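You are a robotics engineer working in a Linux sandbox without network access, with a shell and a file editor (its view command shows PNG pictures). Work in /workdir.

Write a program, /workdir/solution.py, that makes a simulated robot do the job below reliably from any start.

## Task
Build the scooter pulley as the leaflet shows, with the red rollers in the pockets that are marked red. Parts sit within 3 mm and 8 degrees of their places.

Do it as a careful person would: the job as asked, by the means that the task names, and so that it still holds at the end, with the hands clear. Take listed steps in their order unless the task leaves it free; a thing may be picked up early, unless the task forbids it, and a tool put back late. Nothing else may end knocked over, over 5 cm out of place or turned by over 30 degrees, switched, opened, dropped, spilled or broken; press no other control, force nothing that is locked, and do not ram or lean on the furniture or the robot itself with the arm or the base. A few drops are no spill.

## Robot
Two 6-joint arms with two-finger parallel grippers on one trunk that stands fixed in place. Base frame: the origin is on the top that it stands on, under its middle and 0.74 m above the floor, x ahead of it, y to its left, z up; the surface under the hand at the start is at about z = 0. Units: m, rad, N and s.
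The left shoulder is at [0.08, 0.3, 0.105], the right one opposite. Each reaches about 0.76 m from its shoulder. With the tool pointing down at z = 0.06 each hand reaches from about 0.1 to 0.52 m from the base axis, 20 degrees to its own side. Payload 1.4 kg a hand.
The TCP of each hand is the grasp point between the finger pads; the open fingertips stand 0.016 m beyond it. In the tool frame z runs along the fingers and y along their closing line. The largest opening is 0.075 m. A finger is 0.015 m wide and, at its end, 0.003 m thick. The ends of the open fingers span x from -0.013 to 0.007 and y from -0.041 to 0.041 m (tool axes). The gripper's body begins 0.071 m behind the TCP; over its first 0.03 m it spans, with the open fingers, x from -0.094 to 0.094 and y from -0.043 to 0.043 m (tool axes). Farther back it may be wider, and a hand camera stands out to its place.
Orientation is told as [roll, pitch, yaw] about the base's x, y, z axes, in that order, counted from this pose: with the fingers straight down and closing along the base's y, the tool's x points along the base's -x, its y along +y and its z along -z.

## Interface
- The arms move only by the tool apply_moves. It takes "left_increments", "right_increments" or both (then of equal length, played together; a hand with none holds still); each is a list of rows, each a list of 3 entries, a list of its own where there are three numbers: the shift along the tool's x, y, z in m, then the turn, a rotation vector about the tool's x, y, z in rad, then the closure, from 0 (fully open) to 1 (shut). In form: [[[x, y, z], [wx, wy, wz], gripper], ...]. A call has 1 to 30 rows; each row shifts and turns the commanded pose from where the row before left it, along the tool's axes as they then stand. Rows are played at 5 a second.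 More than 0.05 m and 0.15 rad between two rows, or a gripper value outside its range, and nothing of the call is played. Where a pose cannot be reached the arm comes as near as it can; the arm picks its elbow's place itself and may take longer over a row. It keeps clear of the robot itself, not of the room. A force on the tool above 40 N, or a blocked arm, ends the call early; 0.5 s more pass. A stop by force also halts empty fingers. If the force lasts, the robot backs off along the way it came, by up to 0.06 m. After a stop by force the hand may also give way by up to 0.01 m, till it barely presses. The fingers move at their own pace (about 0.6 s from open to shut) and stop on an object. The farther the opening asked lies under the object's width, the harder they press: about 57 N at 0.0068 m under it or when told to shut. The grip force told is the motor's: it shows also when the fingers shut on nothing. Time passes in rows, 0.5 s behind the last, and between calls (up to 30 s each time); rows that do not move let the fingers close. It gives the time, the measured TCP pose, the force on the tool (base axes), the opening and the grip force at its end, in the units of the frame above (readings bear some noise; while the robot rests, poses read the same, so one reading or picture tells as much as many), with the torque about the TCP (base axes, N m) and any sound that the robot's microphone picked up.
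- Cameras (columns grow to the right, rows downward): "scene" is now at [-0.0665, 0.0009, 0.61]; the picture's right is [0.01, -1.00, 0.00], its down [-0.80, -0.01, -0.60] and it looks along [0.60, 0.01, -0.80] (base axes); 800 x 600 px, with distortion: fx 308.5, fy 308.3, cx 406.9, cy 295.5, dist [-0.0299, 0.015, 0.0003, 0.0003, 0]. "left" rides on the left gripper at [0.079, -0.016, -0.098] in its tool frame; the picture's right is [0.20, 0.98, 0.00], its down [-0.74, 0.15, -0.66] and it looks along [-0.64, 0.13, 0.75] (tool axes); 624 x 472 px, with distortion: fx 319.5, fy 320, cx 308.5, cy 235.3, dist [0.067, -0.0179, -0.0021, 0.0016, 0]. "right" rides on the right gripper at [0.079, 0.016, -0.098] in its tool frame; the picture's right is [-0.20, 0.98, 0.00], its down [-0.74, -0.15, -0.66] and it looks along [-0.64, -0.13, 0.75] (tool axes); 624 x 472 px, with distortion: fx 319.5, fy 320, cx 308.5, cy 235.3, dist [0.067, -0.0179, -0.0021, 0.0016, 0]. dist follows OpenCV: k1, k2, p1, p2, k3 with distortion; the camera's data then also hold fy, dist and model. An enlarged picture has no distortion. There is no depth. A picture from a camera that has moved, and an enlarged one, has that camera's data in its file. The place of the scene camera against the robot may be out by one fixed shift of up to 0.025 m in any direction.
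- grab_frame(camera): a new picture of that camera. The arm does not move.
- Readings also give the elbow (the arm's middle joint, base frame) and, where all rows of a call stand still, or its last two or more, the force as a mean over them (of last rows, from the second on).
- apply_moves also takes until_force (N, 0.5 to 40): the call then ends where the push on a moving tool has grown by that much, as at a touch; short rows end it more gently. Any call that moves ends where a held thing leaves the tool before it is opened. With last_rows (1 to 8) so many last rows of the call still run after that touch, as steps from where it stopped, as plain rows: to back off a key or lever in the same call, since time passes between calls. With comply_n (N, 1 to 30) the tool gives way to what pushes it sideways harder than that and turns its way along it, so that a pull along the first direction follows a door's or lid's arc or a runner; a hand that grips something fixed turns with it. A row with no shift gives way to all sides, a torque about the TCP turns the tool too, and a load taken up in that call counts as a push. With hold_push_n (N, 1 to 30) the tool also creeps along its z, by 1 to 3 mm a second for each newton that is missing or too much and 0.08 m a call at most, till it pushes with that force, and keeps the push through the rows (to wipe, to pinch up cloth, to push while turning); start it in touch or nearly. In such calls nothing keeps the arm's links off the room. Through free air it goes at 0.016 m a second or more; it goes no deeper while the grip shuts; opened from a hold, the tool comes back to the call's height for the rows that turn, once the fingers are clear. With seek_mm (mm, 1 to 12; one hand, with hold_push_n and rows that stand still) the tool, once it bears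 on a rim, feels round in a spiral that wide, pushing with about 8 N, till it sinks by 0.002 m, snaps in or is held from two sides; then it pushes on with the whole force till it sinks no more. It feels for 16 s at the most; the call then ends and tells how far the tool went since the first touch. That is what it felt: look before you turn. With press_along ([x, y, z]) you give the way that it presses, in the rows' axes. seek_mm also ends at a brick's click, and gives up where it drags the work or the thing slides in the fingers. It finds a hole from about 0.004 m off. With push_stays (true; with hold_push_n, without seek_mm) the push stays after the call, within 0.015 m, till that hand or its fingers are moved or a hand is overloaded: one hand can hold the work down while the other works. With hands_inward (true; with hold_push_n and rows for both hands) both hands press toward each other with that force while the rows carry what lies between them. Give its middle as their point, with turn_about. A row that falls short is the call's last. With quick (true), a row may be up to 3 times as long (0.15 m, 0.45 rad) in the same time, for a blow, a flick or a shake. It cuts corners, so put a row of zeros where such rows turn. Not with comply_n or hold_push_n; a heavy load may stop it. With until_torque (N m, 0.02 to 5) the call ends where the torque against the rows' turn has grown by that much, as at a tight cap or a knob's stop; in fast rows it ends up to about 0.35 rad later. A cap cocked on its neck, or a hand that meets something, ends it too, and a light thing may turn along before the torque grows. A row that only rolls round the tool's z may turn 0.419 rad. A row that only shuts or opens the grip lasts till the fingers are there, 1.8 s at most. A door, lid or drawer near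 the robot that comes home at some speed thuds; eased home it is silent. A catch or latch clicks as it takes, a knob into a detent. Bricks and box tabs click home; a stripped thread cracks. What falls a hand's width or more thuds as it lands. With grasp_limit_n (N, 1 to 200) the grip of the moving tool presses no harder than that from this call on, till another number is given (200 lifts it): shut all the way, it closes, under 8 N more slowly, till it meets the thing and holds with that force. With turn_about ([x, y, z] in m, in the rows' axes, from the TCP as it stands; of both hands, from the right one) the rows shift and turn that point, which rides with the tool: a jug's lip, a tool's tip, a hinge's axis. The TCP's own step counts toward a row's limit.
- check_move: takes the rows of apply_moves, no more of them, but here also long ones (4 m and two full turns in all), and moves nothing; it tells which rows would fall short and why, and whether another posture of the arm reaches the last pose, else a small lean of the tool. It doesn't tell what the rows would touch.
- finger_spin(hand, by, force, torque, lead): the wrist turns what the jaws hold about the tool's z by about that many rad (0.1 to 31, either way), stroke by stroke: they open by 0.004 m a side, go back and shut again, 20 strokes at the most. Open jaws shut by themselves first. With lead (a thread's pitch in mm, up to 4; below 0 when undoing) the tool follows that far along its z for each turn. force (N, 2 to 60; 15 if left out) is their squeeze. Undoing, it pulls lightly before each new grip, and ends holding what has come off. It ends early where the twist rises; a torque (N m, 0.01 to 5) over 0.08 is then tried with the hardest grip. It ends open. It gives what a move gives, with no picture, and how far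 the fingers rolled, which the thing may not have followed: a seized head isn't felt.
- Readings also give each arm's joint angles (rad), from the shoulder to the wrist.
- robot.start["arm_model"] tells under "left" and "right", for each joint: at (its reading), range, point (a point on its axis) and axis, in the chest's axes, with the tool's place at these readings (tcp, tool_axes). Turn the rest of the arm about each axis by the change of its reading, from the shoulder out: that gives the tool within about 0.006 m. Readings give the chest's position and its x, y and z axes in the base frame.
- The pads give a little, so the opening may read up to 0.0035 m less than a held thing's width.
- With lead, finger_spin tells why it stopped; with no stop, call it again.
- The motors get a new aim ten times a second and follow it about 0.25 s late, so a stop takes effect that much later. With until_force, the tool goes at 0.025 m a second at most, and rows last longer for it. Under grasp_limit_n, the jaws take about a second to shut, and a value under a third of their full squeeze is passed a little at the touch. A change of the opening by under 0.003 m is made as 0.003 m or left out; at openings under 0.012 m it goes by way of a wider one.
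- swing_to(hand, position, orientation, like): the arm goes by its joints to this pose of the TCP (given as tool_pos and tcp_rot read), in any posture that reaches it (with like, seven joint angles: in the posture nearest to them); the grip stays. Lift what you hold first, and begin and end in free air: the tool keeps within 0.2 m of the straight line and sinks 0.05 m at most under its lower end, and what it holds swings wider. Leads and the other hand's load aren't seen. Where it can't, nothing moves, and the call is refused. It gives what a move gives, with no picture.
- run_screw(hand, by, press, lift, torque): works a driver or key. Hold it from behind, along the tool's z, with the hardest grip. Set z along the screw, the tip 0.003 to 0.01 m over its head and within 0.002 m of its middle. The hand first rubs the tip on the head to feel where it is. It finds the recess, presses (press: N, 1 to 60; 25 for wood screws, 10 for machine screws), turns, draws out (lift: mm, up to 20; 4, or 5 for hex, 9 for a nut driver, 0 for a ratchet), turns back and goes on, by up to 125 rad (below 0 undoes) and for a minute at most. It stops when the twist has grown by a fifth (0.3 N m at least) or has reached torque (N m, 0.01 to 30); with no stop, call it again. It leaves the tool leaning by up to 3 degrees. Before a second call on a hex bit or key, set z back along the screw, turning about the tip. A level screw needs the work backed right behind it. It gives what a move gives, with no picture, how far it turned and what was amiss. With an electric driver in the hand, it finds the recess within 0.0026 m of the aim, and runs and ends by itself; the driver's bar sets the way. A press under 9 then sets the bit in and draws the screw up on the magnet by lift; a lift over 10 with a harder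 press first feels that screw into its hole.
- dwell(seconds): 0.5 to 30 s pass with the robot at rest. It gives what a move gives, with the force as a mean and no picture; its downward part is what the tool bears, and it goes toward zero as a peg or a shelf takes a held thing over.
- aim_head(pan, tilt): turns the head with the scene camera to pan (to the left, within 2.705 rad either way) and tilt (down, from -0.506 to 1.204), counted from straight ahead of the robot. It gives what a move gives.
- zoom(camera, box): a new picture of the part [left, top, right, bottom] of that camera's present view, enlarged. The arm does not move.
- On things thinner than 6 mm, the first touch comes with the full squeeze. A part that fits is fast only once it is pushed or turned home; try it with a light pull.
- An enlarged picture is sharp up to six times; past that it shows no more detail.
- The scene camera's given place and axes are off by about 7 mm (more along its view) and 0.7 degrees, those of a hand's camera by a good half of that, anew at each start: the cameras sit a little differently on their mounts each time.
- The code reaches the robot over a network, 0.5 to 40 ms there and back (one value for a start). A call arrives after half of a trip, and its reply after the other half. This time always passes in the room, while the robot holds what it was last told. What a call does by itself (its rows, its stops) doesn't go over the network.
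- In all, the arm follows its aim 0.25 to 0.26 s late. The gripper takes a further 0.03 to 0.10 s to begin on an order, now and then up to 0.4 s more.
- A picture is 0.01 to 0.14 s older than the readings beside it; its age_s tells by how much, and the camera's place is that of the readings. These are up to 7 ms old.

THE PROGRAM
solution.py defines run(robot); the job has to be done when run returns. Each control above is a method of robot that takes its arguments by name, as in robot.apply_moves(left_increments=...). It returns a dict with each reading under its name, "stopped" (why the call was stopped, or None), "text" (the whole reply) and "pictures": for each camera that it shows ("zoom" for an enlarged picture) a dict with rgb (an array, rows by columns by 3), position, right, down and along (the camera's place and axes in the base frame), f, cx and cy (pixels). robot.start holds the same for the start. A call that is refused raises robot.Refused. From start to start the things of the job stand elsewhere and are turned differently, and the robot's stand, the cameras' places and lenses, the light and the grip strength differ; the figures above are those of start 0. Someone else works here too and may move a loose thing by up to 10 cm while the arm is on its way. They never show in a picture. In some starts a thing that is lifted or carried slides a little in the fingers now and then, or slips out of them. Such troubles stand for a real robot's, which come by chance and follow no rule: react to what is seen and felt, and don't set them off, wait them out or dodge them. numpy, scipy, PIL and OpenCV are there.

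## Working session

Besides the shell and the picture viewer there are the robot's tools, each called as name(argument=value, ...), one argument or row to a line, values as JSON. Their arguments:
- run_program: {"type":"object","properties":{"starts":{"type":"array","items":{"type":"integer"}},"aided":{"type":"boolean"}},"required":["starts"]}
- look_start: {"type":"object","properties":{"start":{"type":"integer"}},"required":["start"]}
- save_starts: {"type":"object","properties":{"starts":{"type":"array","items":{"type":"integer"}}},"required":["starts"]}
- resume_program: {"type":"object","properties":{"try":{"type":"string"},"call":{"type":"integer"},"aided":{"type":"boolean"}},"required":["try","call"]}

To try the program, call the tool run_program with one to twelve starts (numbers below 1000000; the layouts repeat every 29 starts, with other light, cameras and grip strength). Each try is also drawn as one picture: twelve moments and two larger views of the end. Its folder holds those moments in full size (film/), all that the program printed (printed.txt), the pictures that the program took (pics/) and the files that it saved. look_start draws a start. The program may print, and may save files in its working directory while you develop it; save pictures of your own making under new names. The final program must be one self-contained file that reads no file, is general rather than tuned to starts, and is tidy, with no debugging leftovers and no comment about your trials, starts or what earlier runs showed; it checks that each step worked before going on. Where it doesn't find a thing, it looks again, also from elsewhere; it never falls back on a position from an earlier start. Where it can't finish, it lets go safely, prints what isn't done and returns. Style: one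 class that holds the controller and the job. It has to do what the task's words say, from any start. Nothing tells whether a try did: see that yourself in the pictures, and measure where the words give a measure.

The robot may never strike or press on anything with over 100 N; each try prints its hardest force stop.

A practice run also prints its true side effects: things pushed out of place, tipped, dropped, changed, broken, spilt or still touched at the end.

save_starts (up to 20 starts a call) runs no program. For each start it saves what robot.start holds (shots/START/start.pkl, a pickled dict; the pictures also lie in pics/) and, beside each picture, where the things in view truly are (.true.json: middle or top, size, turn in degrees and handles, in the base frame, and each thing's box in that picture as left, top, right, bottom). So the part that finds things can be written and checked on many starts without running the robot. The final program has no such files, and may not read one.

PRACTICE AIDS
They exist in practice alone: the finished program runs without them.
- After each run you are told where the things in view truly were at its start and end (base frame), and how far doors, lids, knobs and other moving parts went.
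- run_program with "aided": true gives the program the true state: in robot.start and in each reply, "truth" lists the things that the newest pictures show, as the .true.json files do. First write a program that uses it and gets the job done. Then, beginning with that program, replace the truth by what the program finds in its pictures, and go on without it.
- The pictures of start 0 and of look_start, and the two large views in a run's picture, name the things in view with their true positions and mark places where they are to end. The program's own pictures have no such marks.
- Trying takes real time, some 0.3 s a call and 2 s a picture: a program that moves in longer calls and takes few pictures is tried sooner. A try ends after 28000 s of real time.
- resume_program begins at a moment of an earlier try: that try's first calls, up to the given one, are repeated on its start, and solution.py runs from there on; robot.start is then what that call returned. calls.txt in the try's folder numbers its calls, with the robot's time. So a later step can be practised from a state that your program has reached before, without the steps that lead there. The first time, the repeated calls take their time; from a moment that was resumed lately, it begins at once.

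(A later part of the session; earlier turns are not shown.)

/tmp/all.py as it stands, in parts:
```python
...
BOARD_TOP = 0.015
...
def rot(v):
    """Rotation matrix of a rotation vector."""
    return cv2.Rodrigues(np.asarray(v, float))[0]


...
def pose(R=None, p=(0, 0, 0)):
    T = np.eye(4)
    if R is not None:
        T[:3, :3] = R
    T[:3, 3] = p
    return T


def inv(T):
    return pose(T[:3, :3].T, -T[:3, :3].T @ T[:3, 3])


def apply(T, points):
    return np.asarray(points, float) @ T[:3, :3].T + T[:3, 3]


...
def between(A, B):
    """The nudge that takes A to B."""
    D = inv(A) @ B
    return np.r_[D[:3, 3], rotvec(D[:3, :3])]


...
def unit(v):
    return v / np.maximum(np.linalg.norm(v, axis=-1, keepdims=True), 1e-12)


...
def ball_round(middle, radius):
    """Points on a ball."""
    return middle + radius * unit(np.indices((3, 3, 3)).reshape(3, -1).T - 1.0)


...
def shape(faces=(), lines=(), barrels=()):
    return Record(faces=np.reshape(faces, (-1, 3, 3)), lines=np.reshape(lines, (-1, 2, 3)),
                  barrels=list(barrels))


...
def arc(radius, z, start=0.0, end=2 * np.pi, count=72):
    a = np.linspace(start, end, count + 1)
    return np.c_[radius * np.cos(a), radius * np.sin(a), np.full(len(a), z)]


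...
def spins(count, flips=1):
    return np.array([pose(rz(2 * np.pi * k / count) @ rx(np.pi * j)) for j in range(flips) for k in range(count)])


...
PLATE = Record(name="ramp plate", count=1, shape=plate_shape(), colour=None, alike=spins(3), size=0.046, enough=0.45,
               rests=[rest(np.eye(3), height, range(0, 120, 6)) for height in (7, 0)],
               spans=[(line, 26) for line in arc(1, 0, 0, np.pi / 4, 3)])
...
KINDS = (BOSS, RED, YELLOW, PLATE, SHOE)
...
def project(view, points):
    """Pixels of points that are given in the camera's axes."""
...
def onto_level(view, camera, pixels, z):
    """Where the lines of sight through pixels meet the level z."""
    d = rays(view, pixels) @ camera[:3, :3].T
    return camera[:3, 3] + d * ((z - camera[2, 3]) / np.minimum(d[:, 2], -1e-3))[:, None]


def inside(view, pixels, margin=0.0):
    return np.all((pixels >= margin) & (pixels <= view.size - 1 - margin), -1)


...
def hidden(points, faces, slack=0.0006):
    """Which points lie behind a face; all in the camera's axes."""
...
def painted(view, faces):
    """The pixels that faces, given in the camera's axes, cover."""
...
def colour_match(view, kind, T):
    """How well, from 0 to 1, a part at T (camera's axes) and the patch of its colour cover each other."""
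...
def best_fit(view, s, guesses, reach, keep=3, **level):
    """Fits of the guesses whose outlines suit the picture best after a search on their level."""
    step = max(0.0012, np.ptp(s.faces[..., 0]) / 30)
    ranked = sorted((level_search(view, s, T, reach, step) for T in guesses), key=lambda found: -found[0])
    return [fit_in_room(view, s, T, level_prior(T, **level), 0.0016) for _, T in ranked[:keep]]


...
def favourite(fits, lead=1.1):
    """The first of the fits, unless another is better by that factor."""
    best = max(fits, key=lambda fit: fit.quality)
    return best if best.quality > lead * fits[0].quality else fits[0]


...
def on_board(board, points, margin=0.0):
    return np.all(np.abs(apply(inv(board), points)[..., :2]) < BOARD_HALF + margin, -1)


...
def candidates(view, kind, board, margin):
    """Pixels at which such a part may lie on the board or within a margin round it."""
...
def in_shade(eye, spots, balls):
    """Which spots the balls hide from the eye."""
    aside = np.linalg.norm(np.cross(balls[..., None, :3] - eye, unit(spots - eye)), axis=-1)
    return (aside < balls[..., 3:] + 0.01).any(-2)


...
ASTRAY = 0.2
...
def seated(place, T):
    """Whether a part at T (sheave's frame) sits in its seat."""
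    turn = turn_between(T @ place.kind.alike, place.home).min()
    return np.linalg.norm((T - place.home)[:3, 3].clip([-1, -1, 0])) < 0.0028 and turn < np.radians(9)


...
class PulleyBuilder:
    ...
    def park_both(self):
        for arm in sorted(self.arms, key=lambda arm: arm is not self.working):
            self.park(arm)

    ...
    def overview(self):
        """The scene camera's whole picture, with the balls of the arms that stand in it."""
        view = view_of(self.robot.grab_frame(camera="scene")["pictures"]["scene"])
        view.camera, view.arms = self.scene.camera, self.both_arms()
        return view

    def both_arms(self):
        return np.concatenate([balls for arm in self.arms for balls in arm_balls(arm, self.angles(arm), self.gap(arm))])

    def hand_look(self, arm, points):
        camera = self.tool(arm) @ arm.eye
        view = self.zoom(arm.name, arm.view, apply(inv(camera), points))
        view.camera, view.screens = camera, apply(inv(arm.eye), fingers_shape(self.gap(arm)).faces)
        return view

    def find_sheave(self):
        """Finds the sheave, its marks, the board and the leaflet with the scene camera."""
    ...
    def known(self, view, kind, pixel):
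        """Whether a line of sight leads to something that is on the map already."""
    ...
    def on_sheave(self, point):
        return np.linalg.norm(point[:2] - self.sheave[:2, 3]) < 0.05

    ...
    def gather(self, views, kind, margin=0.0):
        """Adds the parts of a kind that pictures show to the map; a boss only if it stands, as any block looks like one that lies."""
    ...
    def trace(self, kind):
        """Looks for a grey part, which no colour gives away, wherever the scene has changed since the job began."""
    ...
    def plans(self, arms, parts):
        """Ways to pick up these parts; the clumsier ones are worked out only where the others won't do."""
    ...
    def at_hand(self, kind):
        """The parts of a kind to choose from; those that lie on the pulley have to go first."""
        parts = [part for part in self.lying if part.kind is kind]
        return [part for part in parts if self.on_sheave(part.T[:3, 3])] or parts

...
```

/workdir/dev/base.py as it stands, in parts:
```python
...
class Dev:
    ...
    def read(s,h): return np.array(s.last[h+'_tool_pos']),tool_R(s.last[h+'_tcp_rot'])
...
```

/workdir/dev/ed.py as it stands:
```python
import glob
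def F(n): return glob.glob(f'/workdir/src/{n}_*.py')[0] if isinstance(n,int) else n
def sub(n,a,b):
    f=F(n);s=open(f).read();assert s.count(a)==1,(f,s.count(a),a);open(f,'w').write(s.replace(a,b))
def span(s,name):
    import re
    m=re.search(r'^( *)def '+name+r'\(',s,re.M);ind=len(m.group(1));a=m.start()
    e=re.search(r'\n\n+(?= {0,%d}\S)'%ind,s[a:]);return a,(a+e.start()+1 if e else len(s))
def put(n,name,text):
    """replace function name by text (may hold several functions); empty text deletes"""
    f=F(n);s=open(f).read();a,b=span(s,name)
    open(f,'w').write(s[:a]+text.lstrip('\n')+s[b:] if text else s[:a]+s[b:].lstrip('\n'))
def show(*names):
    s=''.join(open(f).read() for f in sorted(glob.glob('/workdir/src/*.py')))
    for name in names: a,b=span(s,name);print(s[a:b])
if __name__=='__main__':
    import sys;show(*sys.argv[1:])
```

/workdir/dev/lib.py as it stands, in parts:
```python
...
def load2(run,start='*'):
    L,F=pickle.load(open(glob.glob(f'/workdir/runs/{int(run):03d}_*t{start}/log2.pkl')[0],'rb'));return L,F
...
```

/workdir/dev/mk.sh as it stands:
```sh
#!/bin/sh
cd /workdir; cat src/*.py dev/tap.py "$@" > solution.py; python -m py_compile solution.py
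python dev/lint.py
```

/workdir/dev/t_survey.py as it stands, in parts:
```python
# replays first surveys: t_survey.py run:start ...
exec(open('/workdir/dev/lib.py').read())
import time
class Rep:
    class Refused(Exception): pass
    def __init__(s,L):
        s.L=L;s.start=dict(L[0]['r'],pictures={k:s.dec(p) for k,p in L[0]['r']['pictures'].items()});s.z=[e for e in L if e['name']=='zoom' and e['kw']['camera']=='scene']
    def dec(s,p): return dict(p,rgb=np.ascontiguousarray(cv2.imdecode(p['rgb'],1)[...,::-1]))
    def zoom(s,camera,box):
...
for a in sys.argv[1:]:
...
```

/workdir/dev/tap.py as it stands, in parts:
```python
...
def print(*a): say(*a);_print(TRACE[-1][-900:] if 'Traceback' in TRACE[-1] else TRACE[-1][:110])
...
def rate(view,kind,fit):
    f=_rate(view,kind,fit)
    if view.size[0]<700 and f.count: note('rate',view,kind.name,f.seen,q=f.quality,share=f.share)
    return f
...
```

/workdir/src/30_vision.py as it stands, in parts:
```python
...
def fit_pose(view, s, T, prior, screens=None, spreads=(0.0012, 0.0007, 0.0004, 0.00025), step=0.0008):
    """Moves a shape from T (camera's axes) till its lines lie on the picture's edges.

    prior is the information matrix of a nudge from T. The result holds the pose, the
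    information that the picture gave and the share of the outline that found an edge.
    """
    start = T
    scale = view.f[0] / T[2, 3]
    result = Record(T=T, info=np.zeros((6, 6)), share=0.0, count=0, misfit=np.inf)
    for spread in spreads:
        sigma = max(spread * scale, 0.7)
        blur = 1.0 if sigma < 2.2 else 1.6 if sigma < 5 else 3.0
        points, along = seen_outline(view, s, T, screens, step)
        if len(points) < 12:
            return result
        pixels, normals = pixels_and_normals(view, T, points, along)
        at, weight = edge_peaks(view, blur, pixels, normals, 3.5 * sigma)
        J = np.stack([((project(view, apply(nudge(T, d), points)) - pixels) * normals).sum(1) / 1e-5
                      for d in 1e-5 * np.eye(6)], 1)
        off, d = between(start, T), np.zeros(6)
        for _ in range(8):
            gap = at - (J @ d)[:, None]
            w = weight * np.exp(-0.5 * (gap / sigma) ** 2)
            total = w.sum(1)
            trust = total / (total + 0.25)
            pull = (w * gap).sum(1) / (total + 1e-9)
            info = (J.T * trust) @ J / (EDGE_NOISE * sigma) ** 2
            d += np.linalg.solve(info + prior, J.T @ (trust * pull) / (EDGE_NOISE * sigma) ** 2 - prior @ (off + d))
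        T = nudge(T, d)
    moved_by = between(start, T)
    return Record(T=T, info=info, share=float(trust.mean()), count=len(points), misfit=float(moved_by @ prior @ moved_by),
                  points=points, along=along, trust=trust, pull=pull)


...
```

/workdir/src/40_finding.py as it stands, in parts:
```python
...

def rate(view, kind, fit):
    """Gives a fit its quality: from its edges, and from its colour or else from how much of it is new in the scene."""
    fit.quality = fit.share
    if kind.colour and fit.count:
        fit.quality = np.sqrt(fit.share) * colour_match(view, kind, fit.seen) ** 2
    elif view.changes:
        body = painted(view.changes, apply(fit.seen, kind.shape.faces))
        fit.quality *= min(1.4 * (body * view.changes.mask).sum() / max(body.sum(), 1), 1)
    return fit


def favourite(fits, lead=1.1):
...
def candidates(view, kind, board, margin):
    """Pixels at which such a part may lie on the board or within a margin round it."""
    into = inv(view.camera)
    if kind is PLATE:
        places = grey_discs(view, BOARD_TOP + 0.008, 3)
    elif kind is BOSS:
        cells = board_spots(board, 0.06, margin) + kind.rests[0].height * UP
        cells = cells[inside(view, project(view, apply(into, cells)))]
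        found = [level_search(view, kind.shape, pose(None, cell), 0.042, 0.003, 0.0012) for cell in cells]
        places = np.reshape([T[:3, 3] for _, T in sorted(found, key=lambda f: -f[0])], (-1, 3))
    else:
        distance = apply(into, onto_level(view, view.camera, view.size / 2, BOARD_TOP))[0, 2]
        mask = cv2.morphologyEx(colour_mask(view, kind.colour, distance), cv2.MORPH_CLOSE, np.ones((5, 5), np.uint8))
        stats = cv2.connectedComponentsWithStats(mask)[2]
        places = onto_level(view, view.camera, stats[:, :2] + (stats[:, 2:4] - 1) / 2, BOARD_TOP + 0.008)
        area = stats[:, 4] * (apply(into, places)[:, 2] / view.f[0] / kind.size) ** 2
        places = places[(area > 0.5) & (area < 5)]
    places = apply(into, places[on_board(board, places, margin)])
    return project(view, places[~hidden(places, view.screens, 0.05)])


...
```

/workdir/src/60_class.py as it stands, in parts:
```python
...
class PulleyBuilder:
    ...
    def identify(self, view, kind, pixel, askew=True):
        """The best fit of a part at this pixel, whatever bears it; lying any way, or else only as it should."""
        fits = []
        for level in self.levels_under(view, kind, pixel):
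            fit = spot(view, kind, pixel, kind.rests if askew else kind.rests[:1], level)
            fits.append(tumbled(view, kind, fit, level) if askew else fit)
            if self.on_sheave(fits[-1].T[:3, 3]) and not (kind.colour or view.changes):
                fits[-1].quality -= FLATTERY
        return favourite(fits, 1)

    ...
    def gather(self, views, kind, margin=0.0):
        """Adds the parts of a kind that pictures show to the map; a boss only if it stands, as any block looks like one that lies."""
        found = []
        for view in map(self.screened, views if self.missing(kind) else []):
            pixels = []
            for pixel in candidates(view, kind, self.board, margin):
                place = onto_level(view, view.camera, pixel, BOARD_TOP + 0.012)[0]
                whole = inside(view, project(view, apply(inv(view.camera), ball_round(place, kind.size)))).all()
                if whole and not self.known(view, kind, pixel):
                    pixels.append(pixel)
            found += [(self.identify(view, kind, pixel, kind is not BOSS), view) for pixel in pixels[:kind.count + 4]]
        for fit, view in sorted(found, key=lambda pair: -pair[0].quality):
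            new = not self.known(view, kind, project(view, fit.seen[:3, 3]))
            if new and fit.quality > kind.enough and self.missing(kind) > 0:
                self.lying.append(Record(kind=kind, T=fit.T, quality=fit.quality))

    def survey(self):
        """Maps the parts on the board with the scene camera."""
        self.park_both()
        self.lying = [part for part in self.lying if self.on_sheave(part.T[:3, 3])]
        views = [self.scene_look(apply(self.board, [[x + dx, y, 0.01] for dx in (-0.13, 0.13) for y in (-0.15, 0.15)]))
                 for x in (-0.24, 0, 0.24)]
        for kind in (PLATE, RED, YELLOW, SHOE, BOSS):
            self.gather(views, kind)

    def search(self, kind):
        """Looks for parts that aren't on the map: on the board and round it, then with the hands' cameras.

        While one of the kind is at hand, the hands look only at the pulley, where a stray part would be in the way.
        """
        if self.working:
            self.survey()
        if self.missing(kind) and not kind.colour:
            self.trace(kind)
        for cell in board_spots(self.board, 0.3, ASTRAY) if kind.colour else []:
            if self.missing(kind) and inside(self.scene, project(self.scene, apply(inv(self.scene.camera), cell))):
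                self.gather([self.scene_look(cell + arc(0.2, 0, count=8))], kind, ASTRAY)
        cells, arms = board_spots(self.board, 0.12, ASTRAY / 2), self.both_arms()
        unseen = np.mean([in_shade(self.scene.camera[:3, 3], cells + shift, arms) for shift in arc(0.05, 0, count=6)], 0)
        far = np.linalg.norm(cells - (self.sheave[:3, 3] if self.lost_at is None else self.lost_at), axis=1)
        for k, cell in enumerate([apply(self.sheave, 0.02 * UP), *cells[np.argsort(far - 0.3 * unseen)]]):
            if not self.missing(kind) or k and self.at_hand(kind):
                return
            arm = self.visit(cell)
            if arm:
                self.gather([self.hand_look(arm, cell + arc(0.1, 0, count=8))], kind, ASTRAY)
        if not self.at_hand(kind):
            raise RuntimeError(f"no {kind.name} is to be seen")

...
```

View /tmp/m.png

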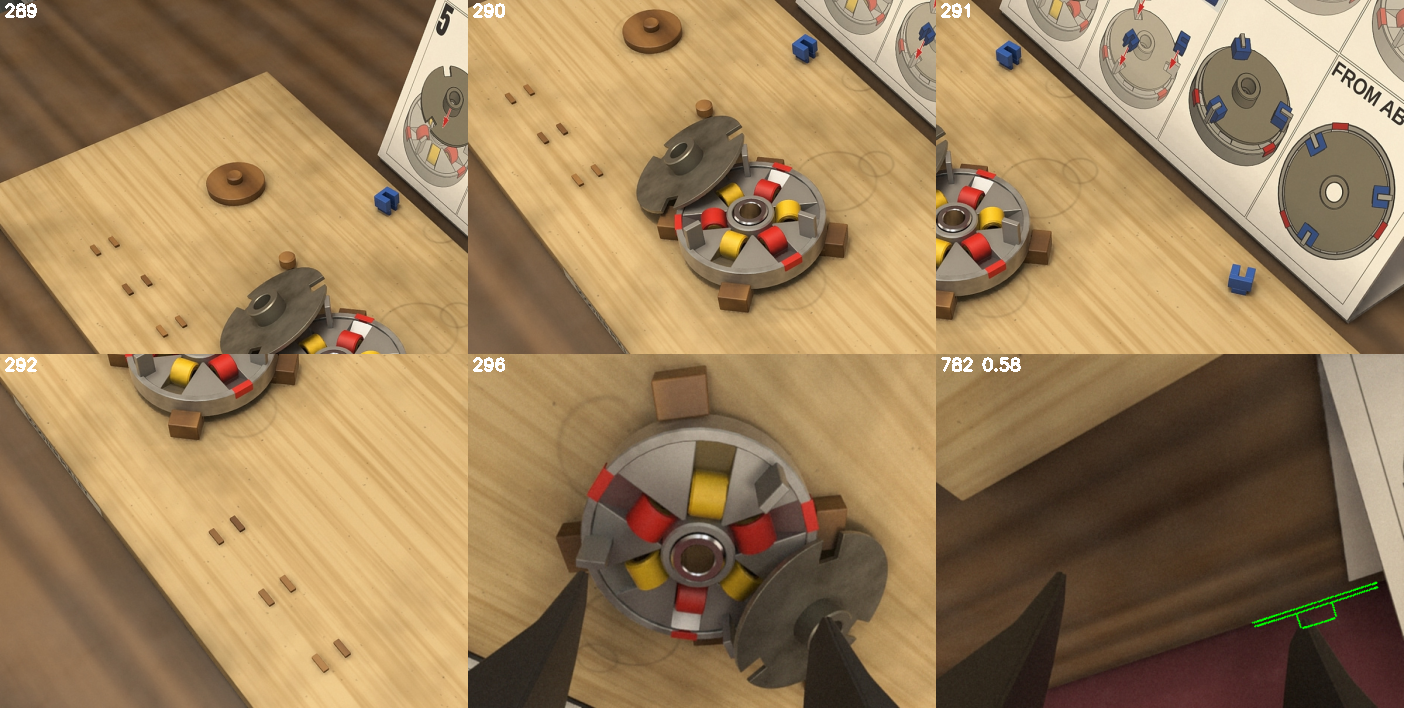

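```bash
cd /workdir && PYTHONPATH=dev python - <<'E'
from ed import *
put(40,'tumbled','''
def tumbled(view, kind, fit, pixel, level):
    """The fit, or a better one of the part lying askew on that level at about this pixel."""
    slopes = [rot(axis) for k in range(1, 6) for axis in arc(0.11 * k, 0, count=6 * k)[1:]]
    tilts = [rot(axis) for tilt in (0.17, 0.45) for axis in arc(tilt, 0, count=7)[1:]]
    for stage in range(3):
        if not 0.3 * kind.enough < fit.quality < 0.65:
            break
        R = fit.T[:3, :3]
        if kind is PLATE:
            turns = R @ spins(60)[:20, :3, :3] if stage else slopes @ R
        else:
            turns = [np.eye(3), *tilts, *Rotation.random(0 if stage else 90, 0).as_matrix()] @ R
        heights = level - (kind.shape.faces @ turns[:, 2].T).min((0, 1))
        guesses = [pose(R, onto_level(view, view.camera, pixel, height)[0]) for R, height in zip(turns, heights)]
        reach = 0.004 if stage or kind.colour else 0.4 * kind.size
        fits = best_fit(view, kind.shape, guesses, reach, keep=len(guesses) // 15 + 3, height=0.002, tilt=0.2)
        fit, before = favourite([fit] + [rate(view, kind, other) for other in fits]), fit
        if fit is before:
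            break
        pixel = project(view, fit.seen[:3, 3])
    return fit
'''.replace('slopes','leans'))
sub(60,'tumbled(view, kind, fit, level)','tumbled(view, kind, fit, pixel, level)')
put(40,'rate','''
def rate(view, kind, fit):
    """Gives a fit its quality: from its edges, and from its colour or else from how much of it shows and is new."""
    fit.quality = fit.share * min(fit.length / (6 * kind.size), 1)
    if kind.colour and fit.length:
        fit.quality = np.sqrt(fit.share) * colour_match(view, kind, fit.seen) ** 2
    elif view.changes:
        body = painted(view.changes, apply(fit.seen, kind.shape.faces))
        fit.quality *= min(1.4 * (body * view.changes.mask).sum() / max(body.sum(), 1), 1)
    return fit
''')
sub(30,'''    prior is the information matrix of a nudge from T. The result holds the pose, the
    information that the picture gave and the share of the outline that found an edge.''','''    prior is the information matrix of a nudge from T. The result holds the pose, the
    length of the outline that shows and the share of it that found an edge.''')
sub(30,'''    result = Record(T=T, info=np.zeros((6, 6)), share=0.0, count=0, misfit=np.inf)
''','')
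sub(30,'            return result\n','            return Record(T=start, length=0.0, share=0.0)\n')
sub(30,'''    moved_by = between(start, T)
    return Record(T=T, info=info, share=float(trust.mean()), count=len(points), misfit=float(moved_by @ prior @ moved_by),
                  points=points, along=along, trust=trust, pull=pull)''','''    return Record(T=T, length=len(points) * step, share=float(trust.mean()))''')
sub(60,'''            pixels = []
            for pixel in candidates(view, kind, self.board, margin):
                place = onto_level(view, view.camera, pixel, BOARD_TOP + 0.012)[0]
                whole = inside(view, project(view, apply(inv(view.camera), ball_round(place, kind.size)))).all()
                if whole and not self.known(view, kind, pixel):
                    pixels.append(pixel)
''','''            pixels = [pixel for pixel in candidates(view, kind, self.board, margin) if not self.known(view, kind, pixel)]
''')
sub(40,'''    places = apply(into, places[on_board(board, places, margin)])
    return project(view, places[~hidden(places, view.screens, 0.05)])''','''    places = places[on_board(board, places, margin) & (unit(view.camera[:3, 3] - places)[:, 2] > 0.4)]
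    places = apply(into, places)
    pixels, half = project(view, places), min(kind.size, 0.02) * view.f[0] / places[:, 2:]
    return pixels[inside(view, pixels, half) & ~hidden(places, view.screens, 0.05)]''')
sub(60,'self.gather([self.hand_look(arm, cell + arc(0.1, 0, count=8))], kind, ASTRAY)','self.gather([self.hand_look(arm, cell + arc(0.13, 0, count=8))], kind, ASTRAY)')
sub(60,'''        """Maps the parts on the board with the scene camera."""
        self.park_both()
        self.lying = [part for part in self.lying if self.on_sheave(part.T[:3, 3])]
''','''        """Maps the parts on the board with the scene camera; those on the pulley or behind an arm stay on the map."""
        self.park_both()
        self.lying = [part for part in self.lying if self.on_sheave(part.T[:3, 3])
                      or in_shade(self.scene.camera[:3, 3], part.T[None, :3, 3], self.both_arms())[0]]
''')
sub('dev/tap.py','and f.count:','and f.length:')
E
grep -n "\.count\b\|\.misfit\|\.info\|\.trust\|\.points" src/*.py; cat > dev/t_trace.py <<'E'
# t_trace.py run start overviewcall kindindex : replays trace()
import sys;A=sys.argv[1:];sys.argv[1:]=[]
exec(open('/workdir/dev/t_survey.py').read())
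def state_at(L,F,n):
    r=Rep(L);b=PulleyBuilder(r);b.park_both=lambda:0;b.find_sheave();see={f['call']:f for f in F if f['tag']=='see'}
    for f in F:
        if f['tag']=='seat' and f['call']<n:
            T=inv(see[f['call']]['seen'])@f['seen']
            for s in b.open_seats:
                if s.kind.name==f['name'] and seated(s,T): b.open_seats=[o for o in b.open_seats if o is not s];b.built.append(Record(kind=s.kind,T=T,seat=s));break
    return r,b
def wide(r,b,n):
    b.state=r.L[max(k for k in range(n) if r.L[k]['name'] not in('zoom','grab_frame'))]['r'];r.grab_frame=lambda camera:dict(pictures={'scene':r.dec(r.L[n]['r']['pictures']['scene'])})
def tell(b,kind):
    for p in b.at_hand(kind):
        P=min(b.plans(b.arms,[p]),key=lambda x:x.cost)
        print(p.kind.name,round(p.quality,2),p.T[:3,3].round(3),((inv(b.sheave)@p.T)[:3,3]*1e3).round(1),'tilt',np.degrees(np.arccos(p.T[2,2])).round(),P.purpose,round(P.cost,1))
if A:
    L,F=load2(*A[:2]);n=int(A[2]);kind=KINDS[int(A[3])];r,b=state_at(L,F,n)
    wide(r,b,[k for k,e in enumerate(L) if e['name']=='grab_frame'][0]);b.outset=b.overview();wide(r,b,n);r.z=[e for e in L[n+1:n+5] if e['name']=='zoom' and e['kw']['camera']=='scene']
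    t=time.time();b.trace(kind);print(f'{time.time()-t:.0f}s');tell(b,kind)
E
python dev/t_trace.py 22 13 288 3
```

```text
src/60_class.py:275:            if fit.share < 0.45 or len(marked) != RED.count:
src/60_class.py:354:            found += [(self.identify(view, kind, pixel, kind is not BOSS), view) for pixel in pixels[:kind.count + 4]]
9s
ramp plate 0.7 [0.494 0.19  0.037] [ 40.1 -55.8  21.8] tilt 29.0 fit 2.0
```

```bash
cd /workdir && (python dev/t_survey.py 19:5 19:6 19:8 19:10 18:9 > /tmp/s1.txt 2>&1 &); python dev/t_survey.py 19:12 19:14 19:17 19:18 22:19; sleep 8; cat /tmp/s1.txt; python dev/t_resurvey.py 19 13 204 3;  python dev/t_resurvey.py 19 11 183 2
```

```text
19:12 26s ram0.68 red0.85/-0 red0.59/-1 red0.54/-0 yel0.70/0 yel0.67/-0 yel0.67/2 gui0.69 gui0.66 gui0.58 bos0.65
19:14 19s ram0.68 red0.83/-1 red0.76/-0 red0.54/-1 yel0.78/-2 yel0.78/-0 yel0.78/-1 gui0.72 gui0.64 gui0.56 bos0.62
19:17 29s ram0.72 red0.85/-0 red0.54/-0 red0.52/-0 yel0.81/-2 yel0.79/-1 yel0.79/-1 gui0.60 gui0.55 gui0.54 bos0.65
19:18 22s ram0.66 red0.78/-1 red0.53/-1 red0.51/-1 yel0.74/-1 yel0.74/-0 yel0.74/-2 gui0.66 gui0.66 gui0.61 bos0.67
22:19 20s red0.78/0 red0.73/1 red0.68/-0 yel0.57/-0 gui0.70 gui0.58 gui0.52 bos0.64
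19:5 14s ram0.74 red0.82/-1 red0.77/-1 red0.69/-1 yel0.76/-1 yel0.76/-2 yel0.75/-2 gui0.76 gui0.75 gui0.68 bos0.71
19:6 27s ram0.66 red0.77/-0 red0.77/1 red0.61/-1 yel0.76/1 yel0.74/2 gui0.63 gui0.62 gui0.56 bos0.59
19:8 18s ram0.64 red0.75/-0 red0.57/-2 red0.53/-2 yel0.77/-1 yel0.76/-1 yel0.75/-0 gui0.77 gui0.74 gui0.65 bos0.70
19:10 29s ram0.73 red0.80/-0 red0.72/1 red0.62/-1 yel0.75/1 yel0.74/2 gui0.67 gui0.64 gui0.62 bos0.70
18:9 19s ram0.68 red0.76/-0 red0.72/1 red0.59/-2 yel0.75/0 yel0.72/2 gui0.65 gui0.62 gui0.60 bos0.64
7s
ramp plate 0.73 [  71.7535 -203.6383   10.3397] tilt 11.0
   fit left 2.0 w 26.0 tip 7.8 0s
   relay left 6.9 w 26.0 tip 8.1 0s
8s
yellow roller 0.78 [-25.6788  -4.7007  20.2915] tilt 142.0
   fit left inf w 14.0 tip -0.0 0s
   relay left inf w 18.0 tip -1.0 0s
   free left 16.4 w 21.9 tip 3.0 1s
```

```bash
cd /workdir && ls && wc -l src/*.py
```

```text
__pycache__
bak
dev
pics
runs
shots
solution.py
src
start0
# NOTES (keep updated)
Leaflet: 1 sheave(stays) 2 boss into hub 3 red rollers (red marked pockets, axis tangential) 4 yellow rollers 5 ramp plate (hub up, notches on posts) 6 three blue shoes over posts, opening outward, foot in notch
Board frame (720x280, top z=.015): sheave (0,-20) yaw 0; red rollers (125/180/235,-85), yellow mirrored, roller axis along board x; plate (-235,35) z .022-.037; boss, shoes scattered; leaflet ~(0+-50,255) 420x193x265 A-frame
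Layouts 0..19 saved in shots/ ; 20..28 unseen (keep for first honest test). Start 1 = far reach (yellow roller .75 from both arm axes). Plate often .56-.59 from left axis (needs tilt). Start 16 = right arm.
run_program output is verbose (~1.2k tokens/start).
Dev layout: src/NN_*.py are pieces concatenated into solution.py; dev/lib.py (draw, shape_fit), dev/base.py (Dev class for experiments), dev/mont.py (montage)
Arm (canonical a1..a6): axis at (.06,+-.3), shoulder +.02, z=.105; upper (0,0,.264); fore (.245,0,.06); W=j5+(0,0,-.074); TCP=W+(-.044,0,-.1663). q_read=[s*a1,a2,0,a3+pi/2,a4+pi/2,pi/2+-a5,+-a6]; a4<=-.035 limits vertical reach (r<=.505 at z=.03, .435 at z=.12)
A row out of reach ENDS the call (key 'left hand out of reach, ...' in reply, stopped=None) and rebases the command. Stiction ~+-2mm (up to 9mm z at far reach). joint readings/tcp_rot rounded to 0.1deg; apply_moves gives no pictures.
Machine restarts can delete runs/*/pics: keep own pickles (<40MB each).
    22 src/00_header.py
    80 src/10_geometry.py
    87 src/15_arm.py
    66 src/20_shapes.py
   107 src/25_parts.py
   209 src/30_vision.py
   248 src/40_finding.py
   205 src/50_room.py
   146 src/55_grasps.py
   561 src/60_class.py
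   364 src/70_job.py
  2095 total
```

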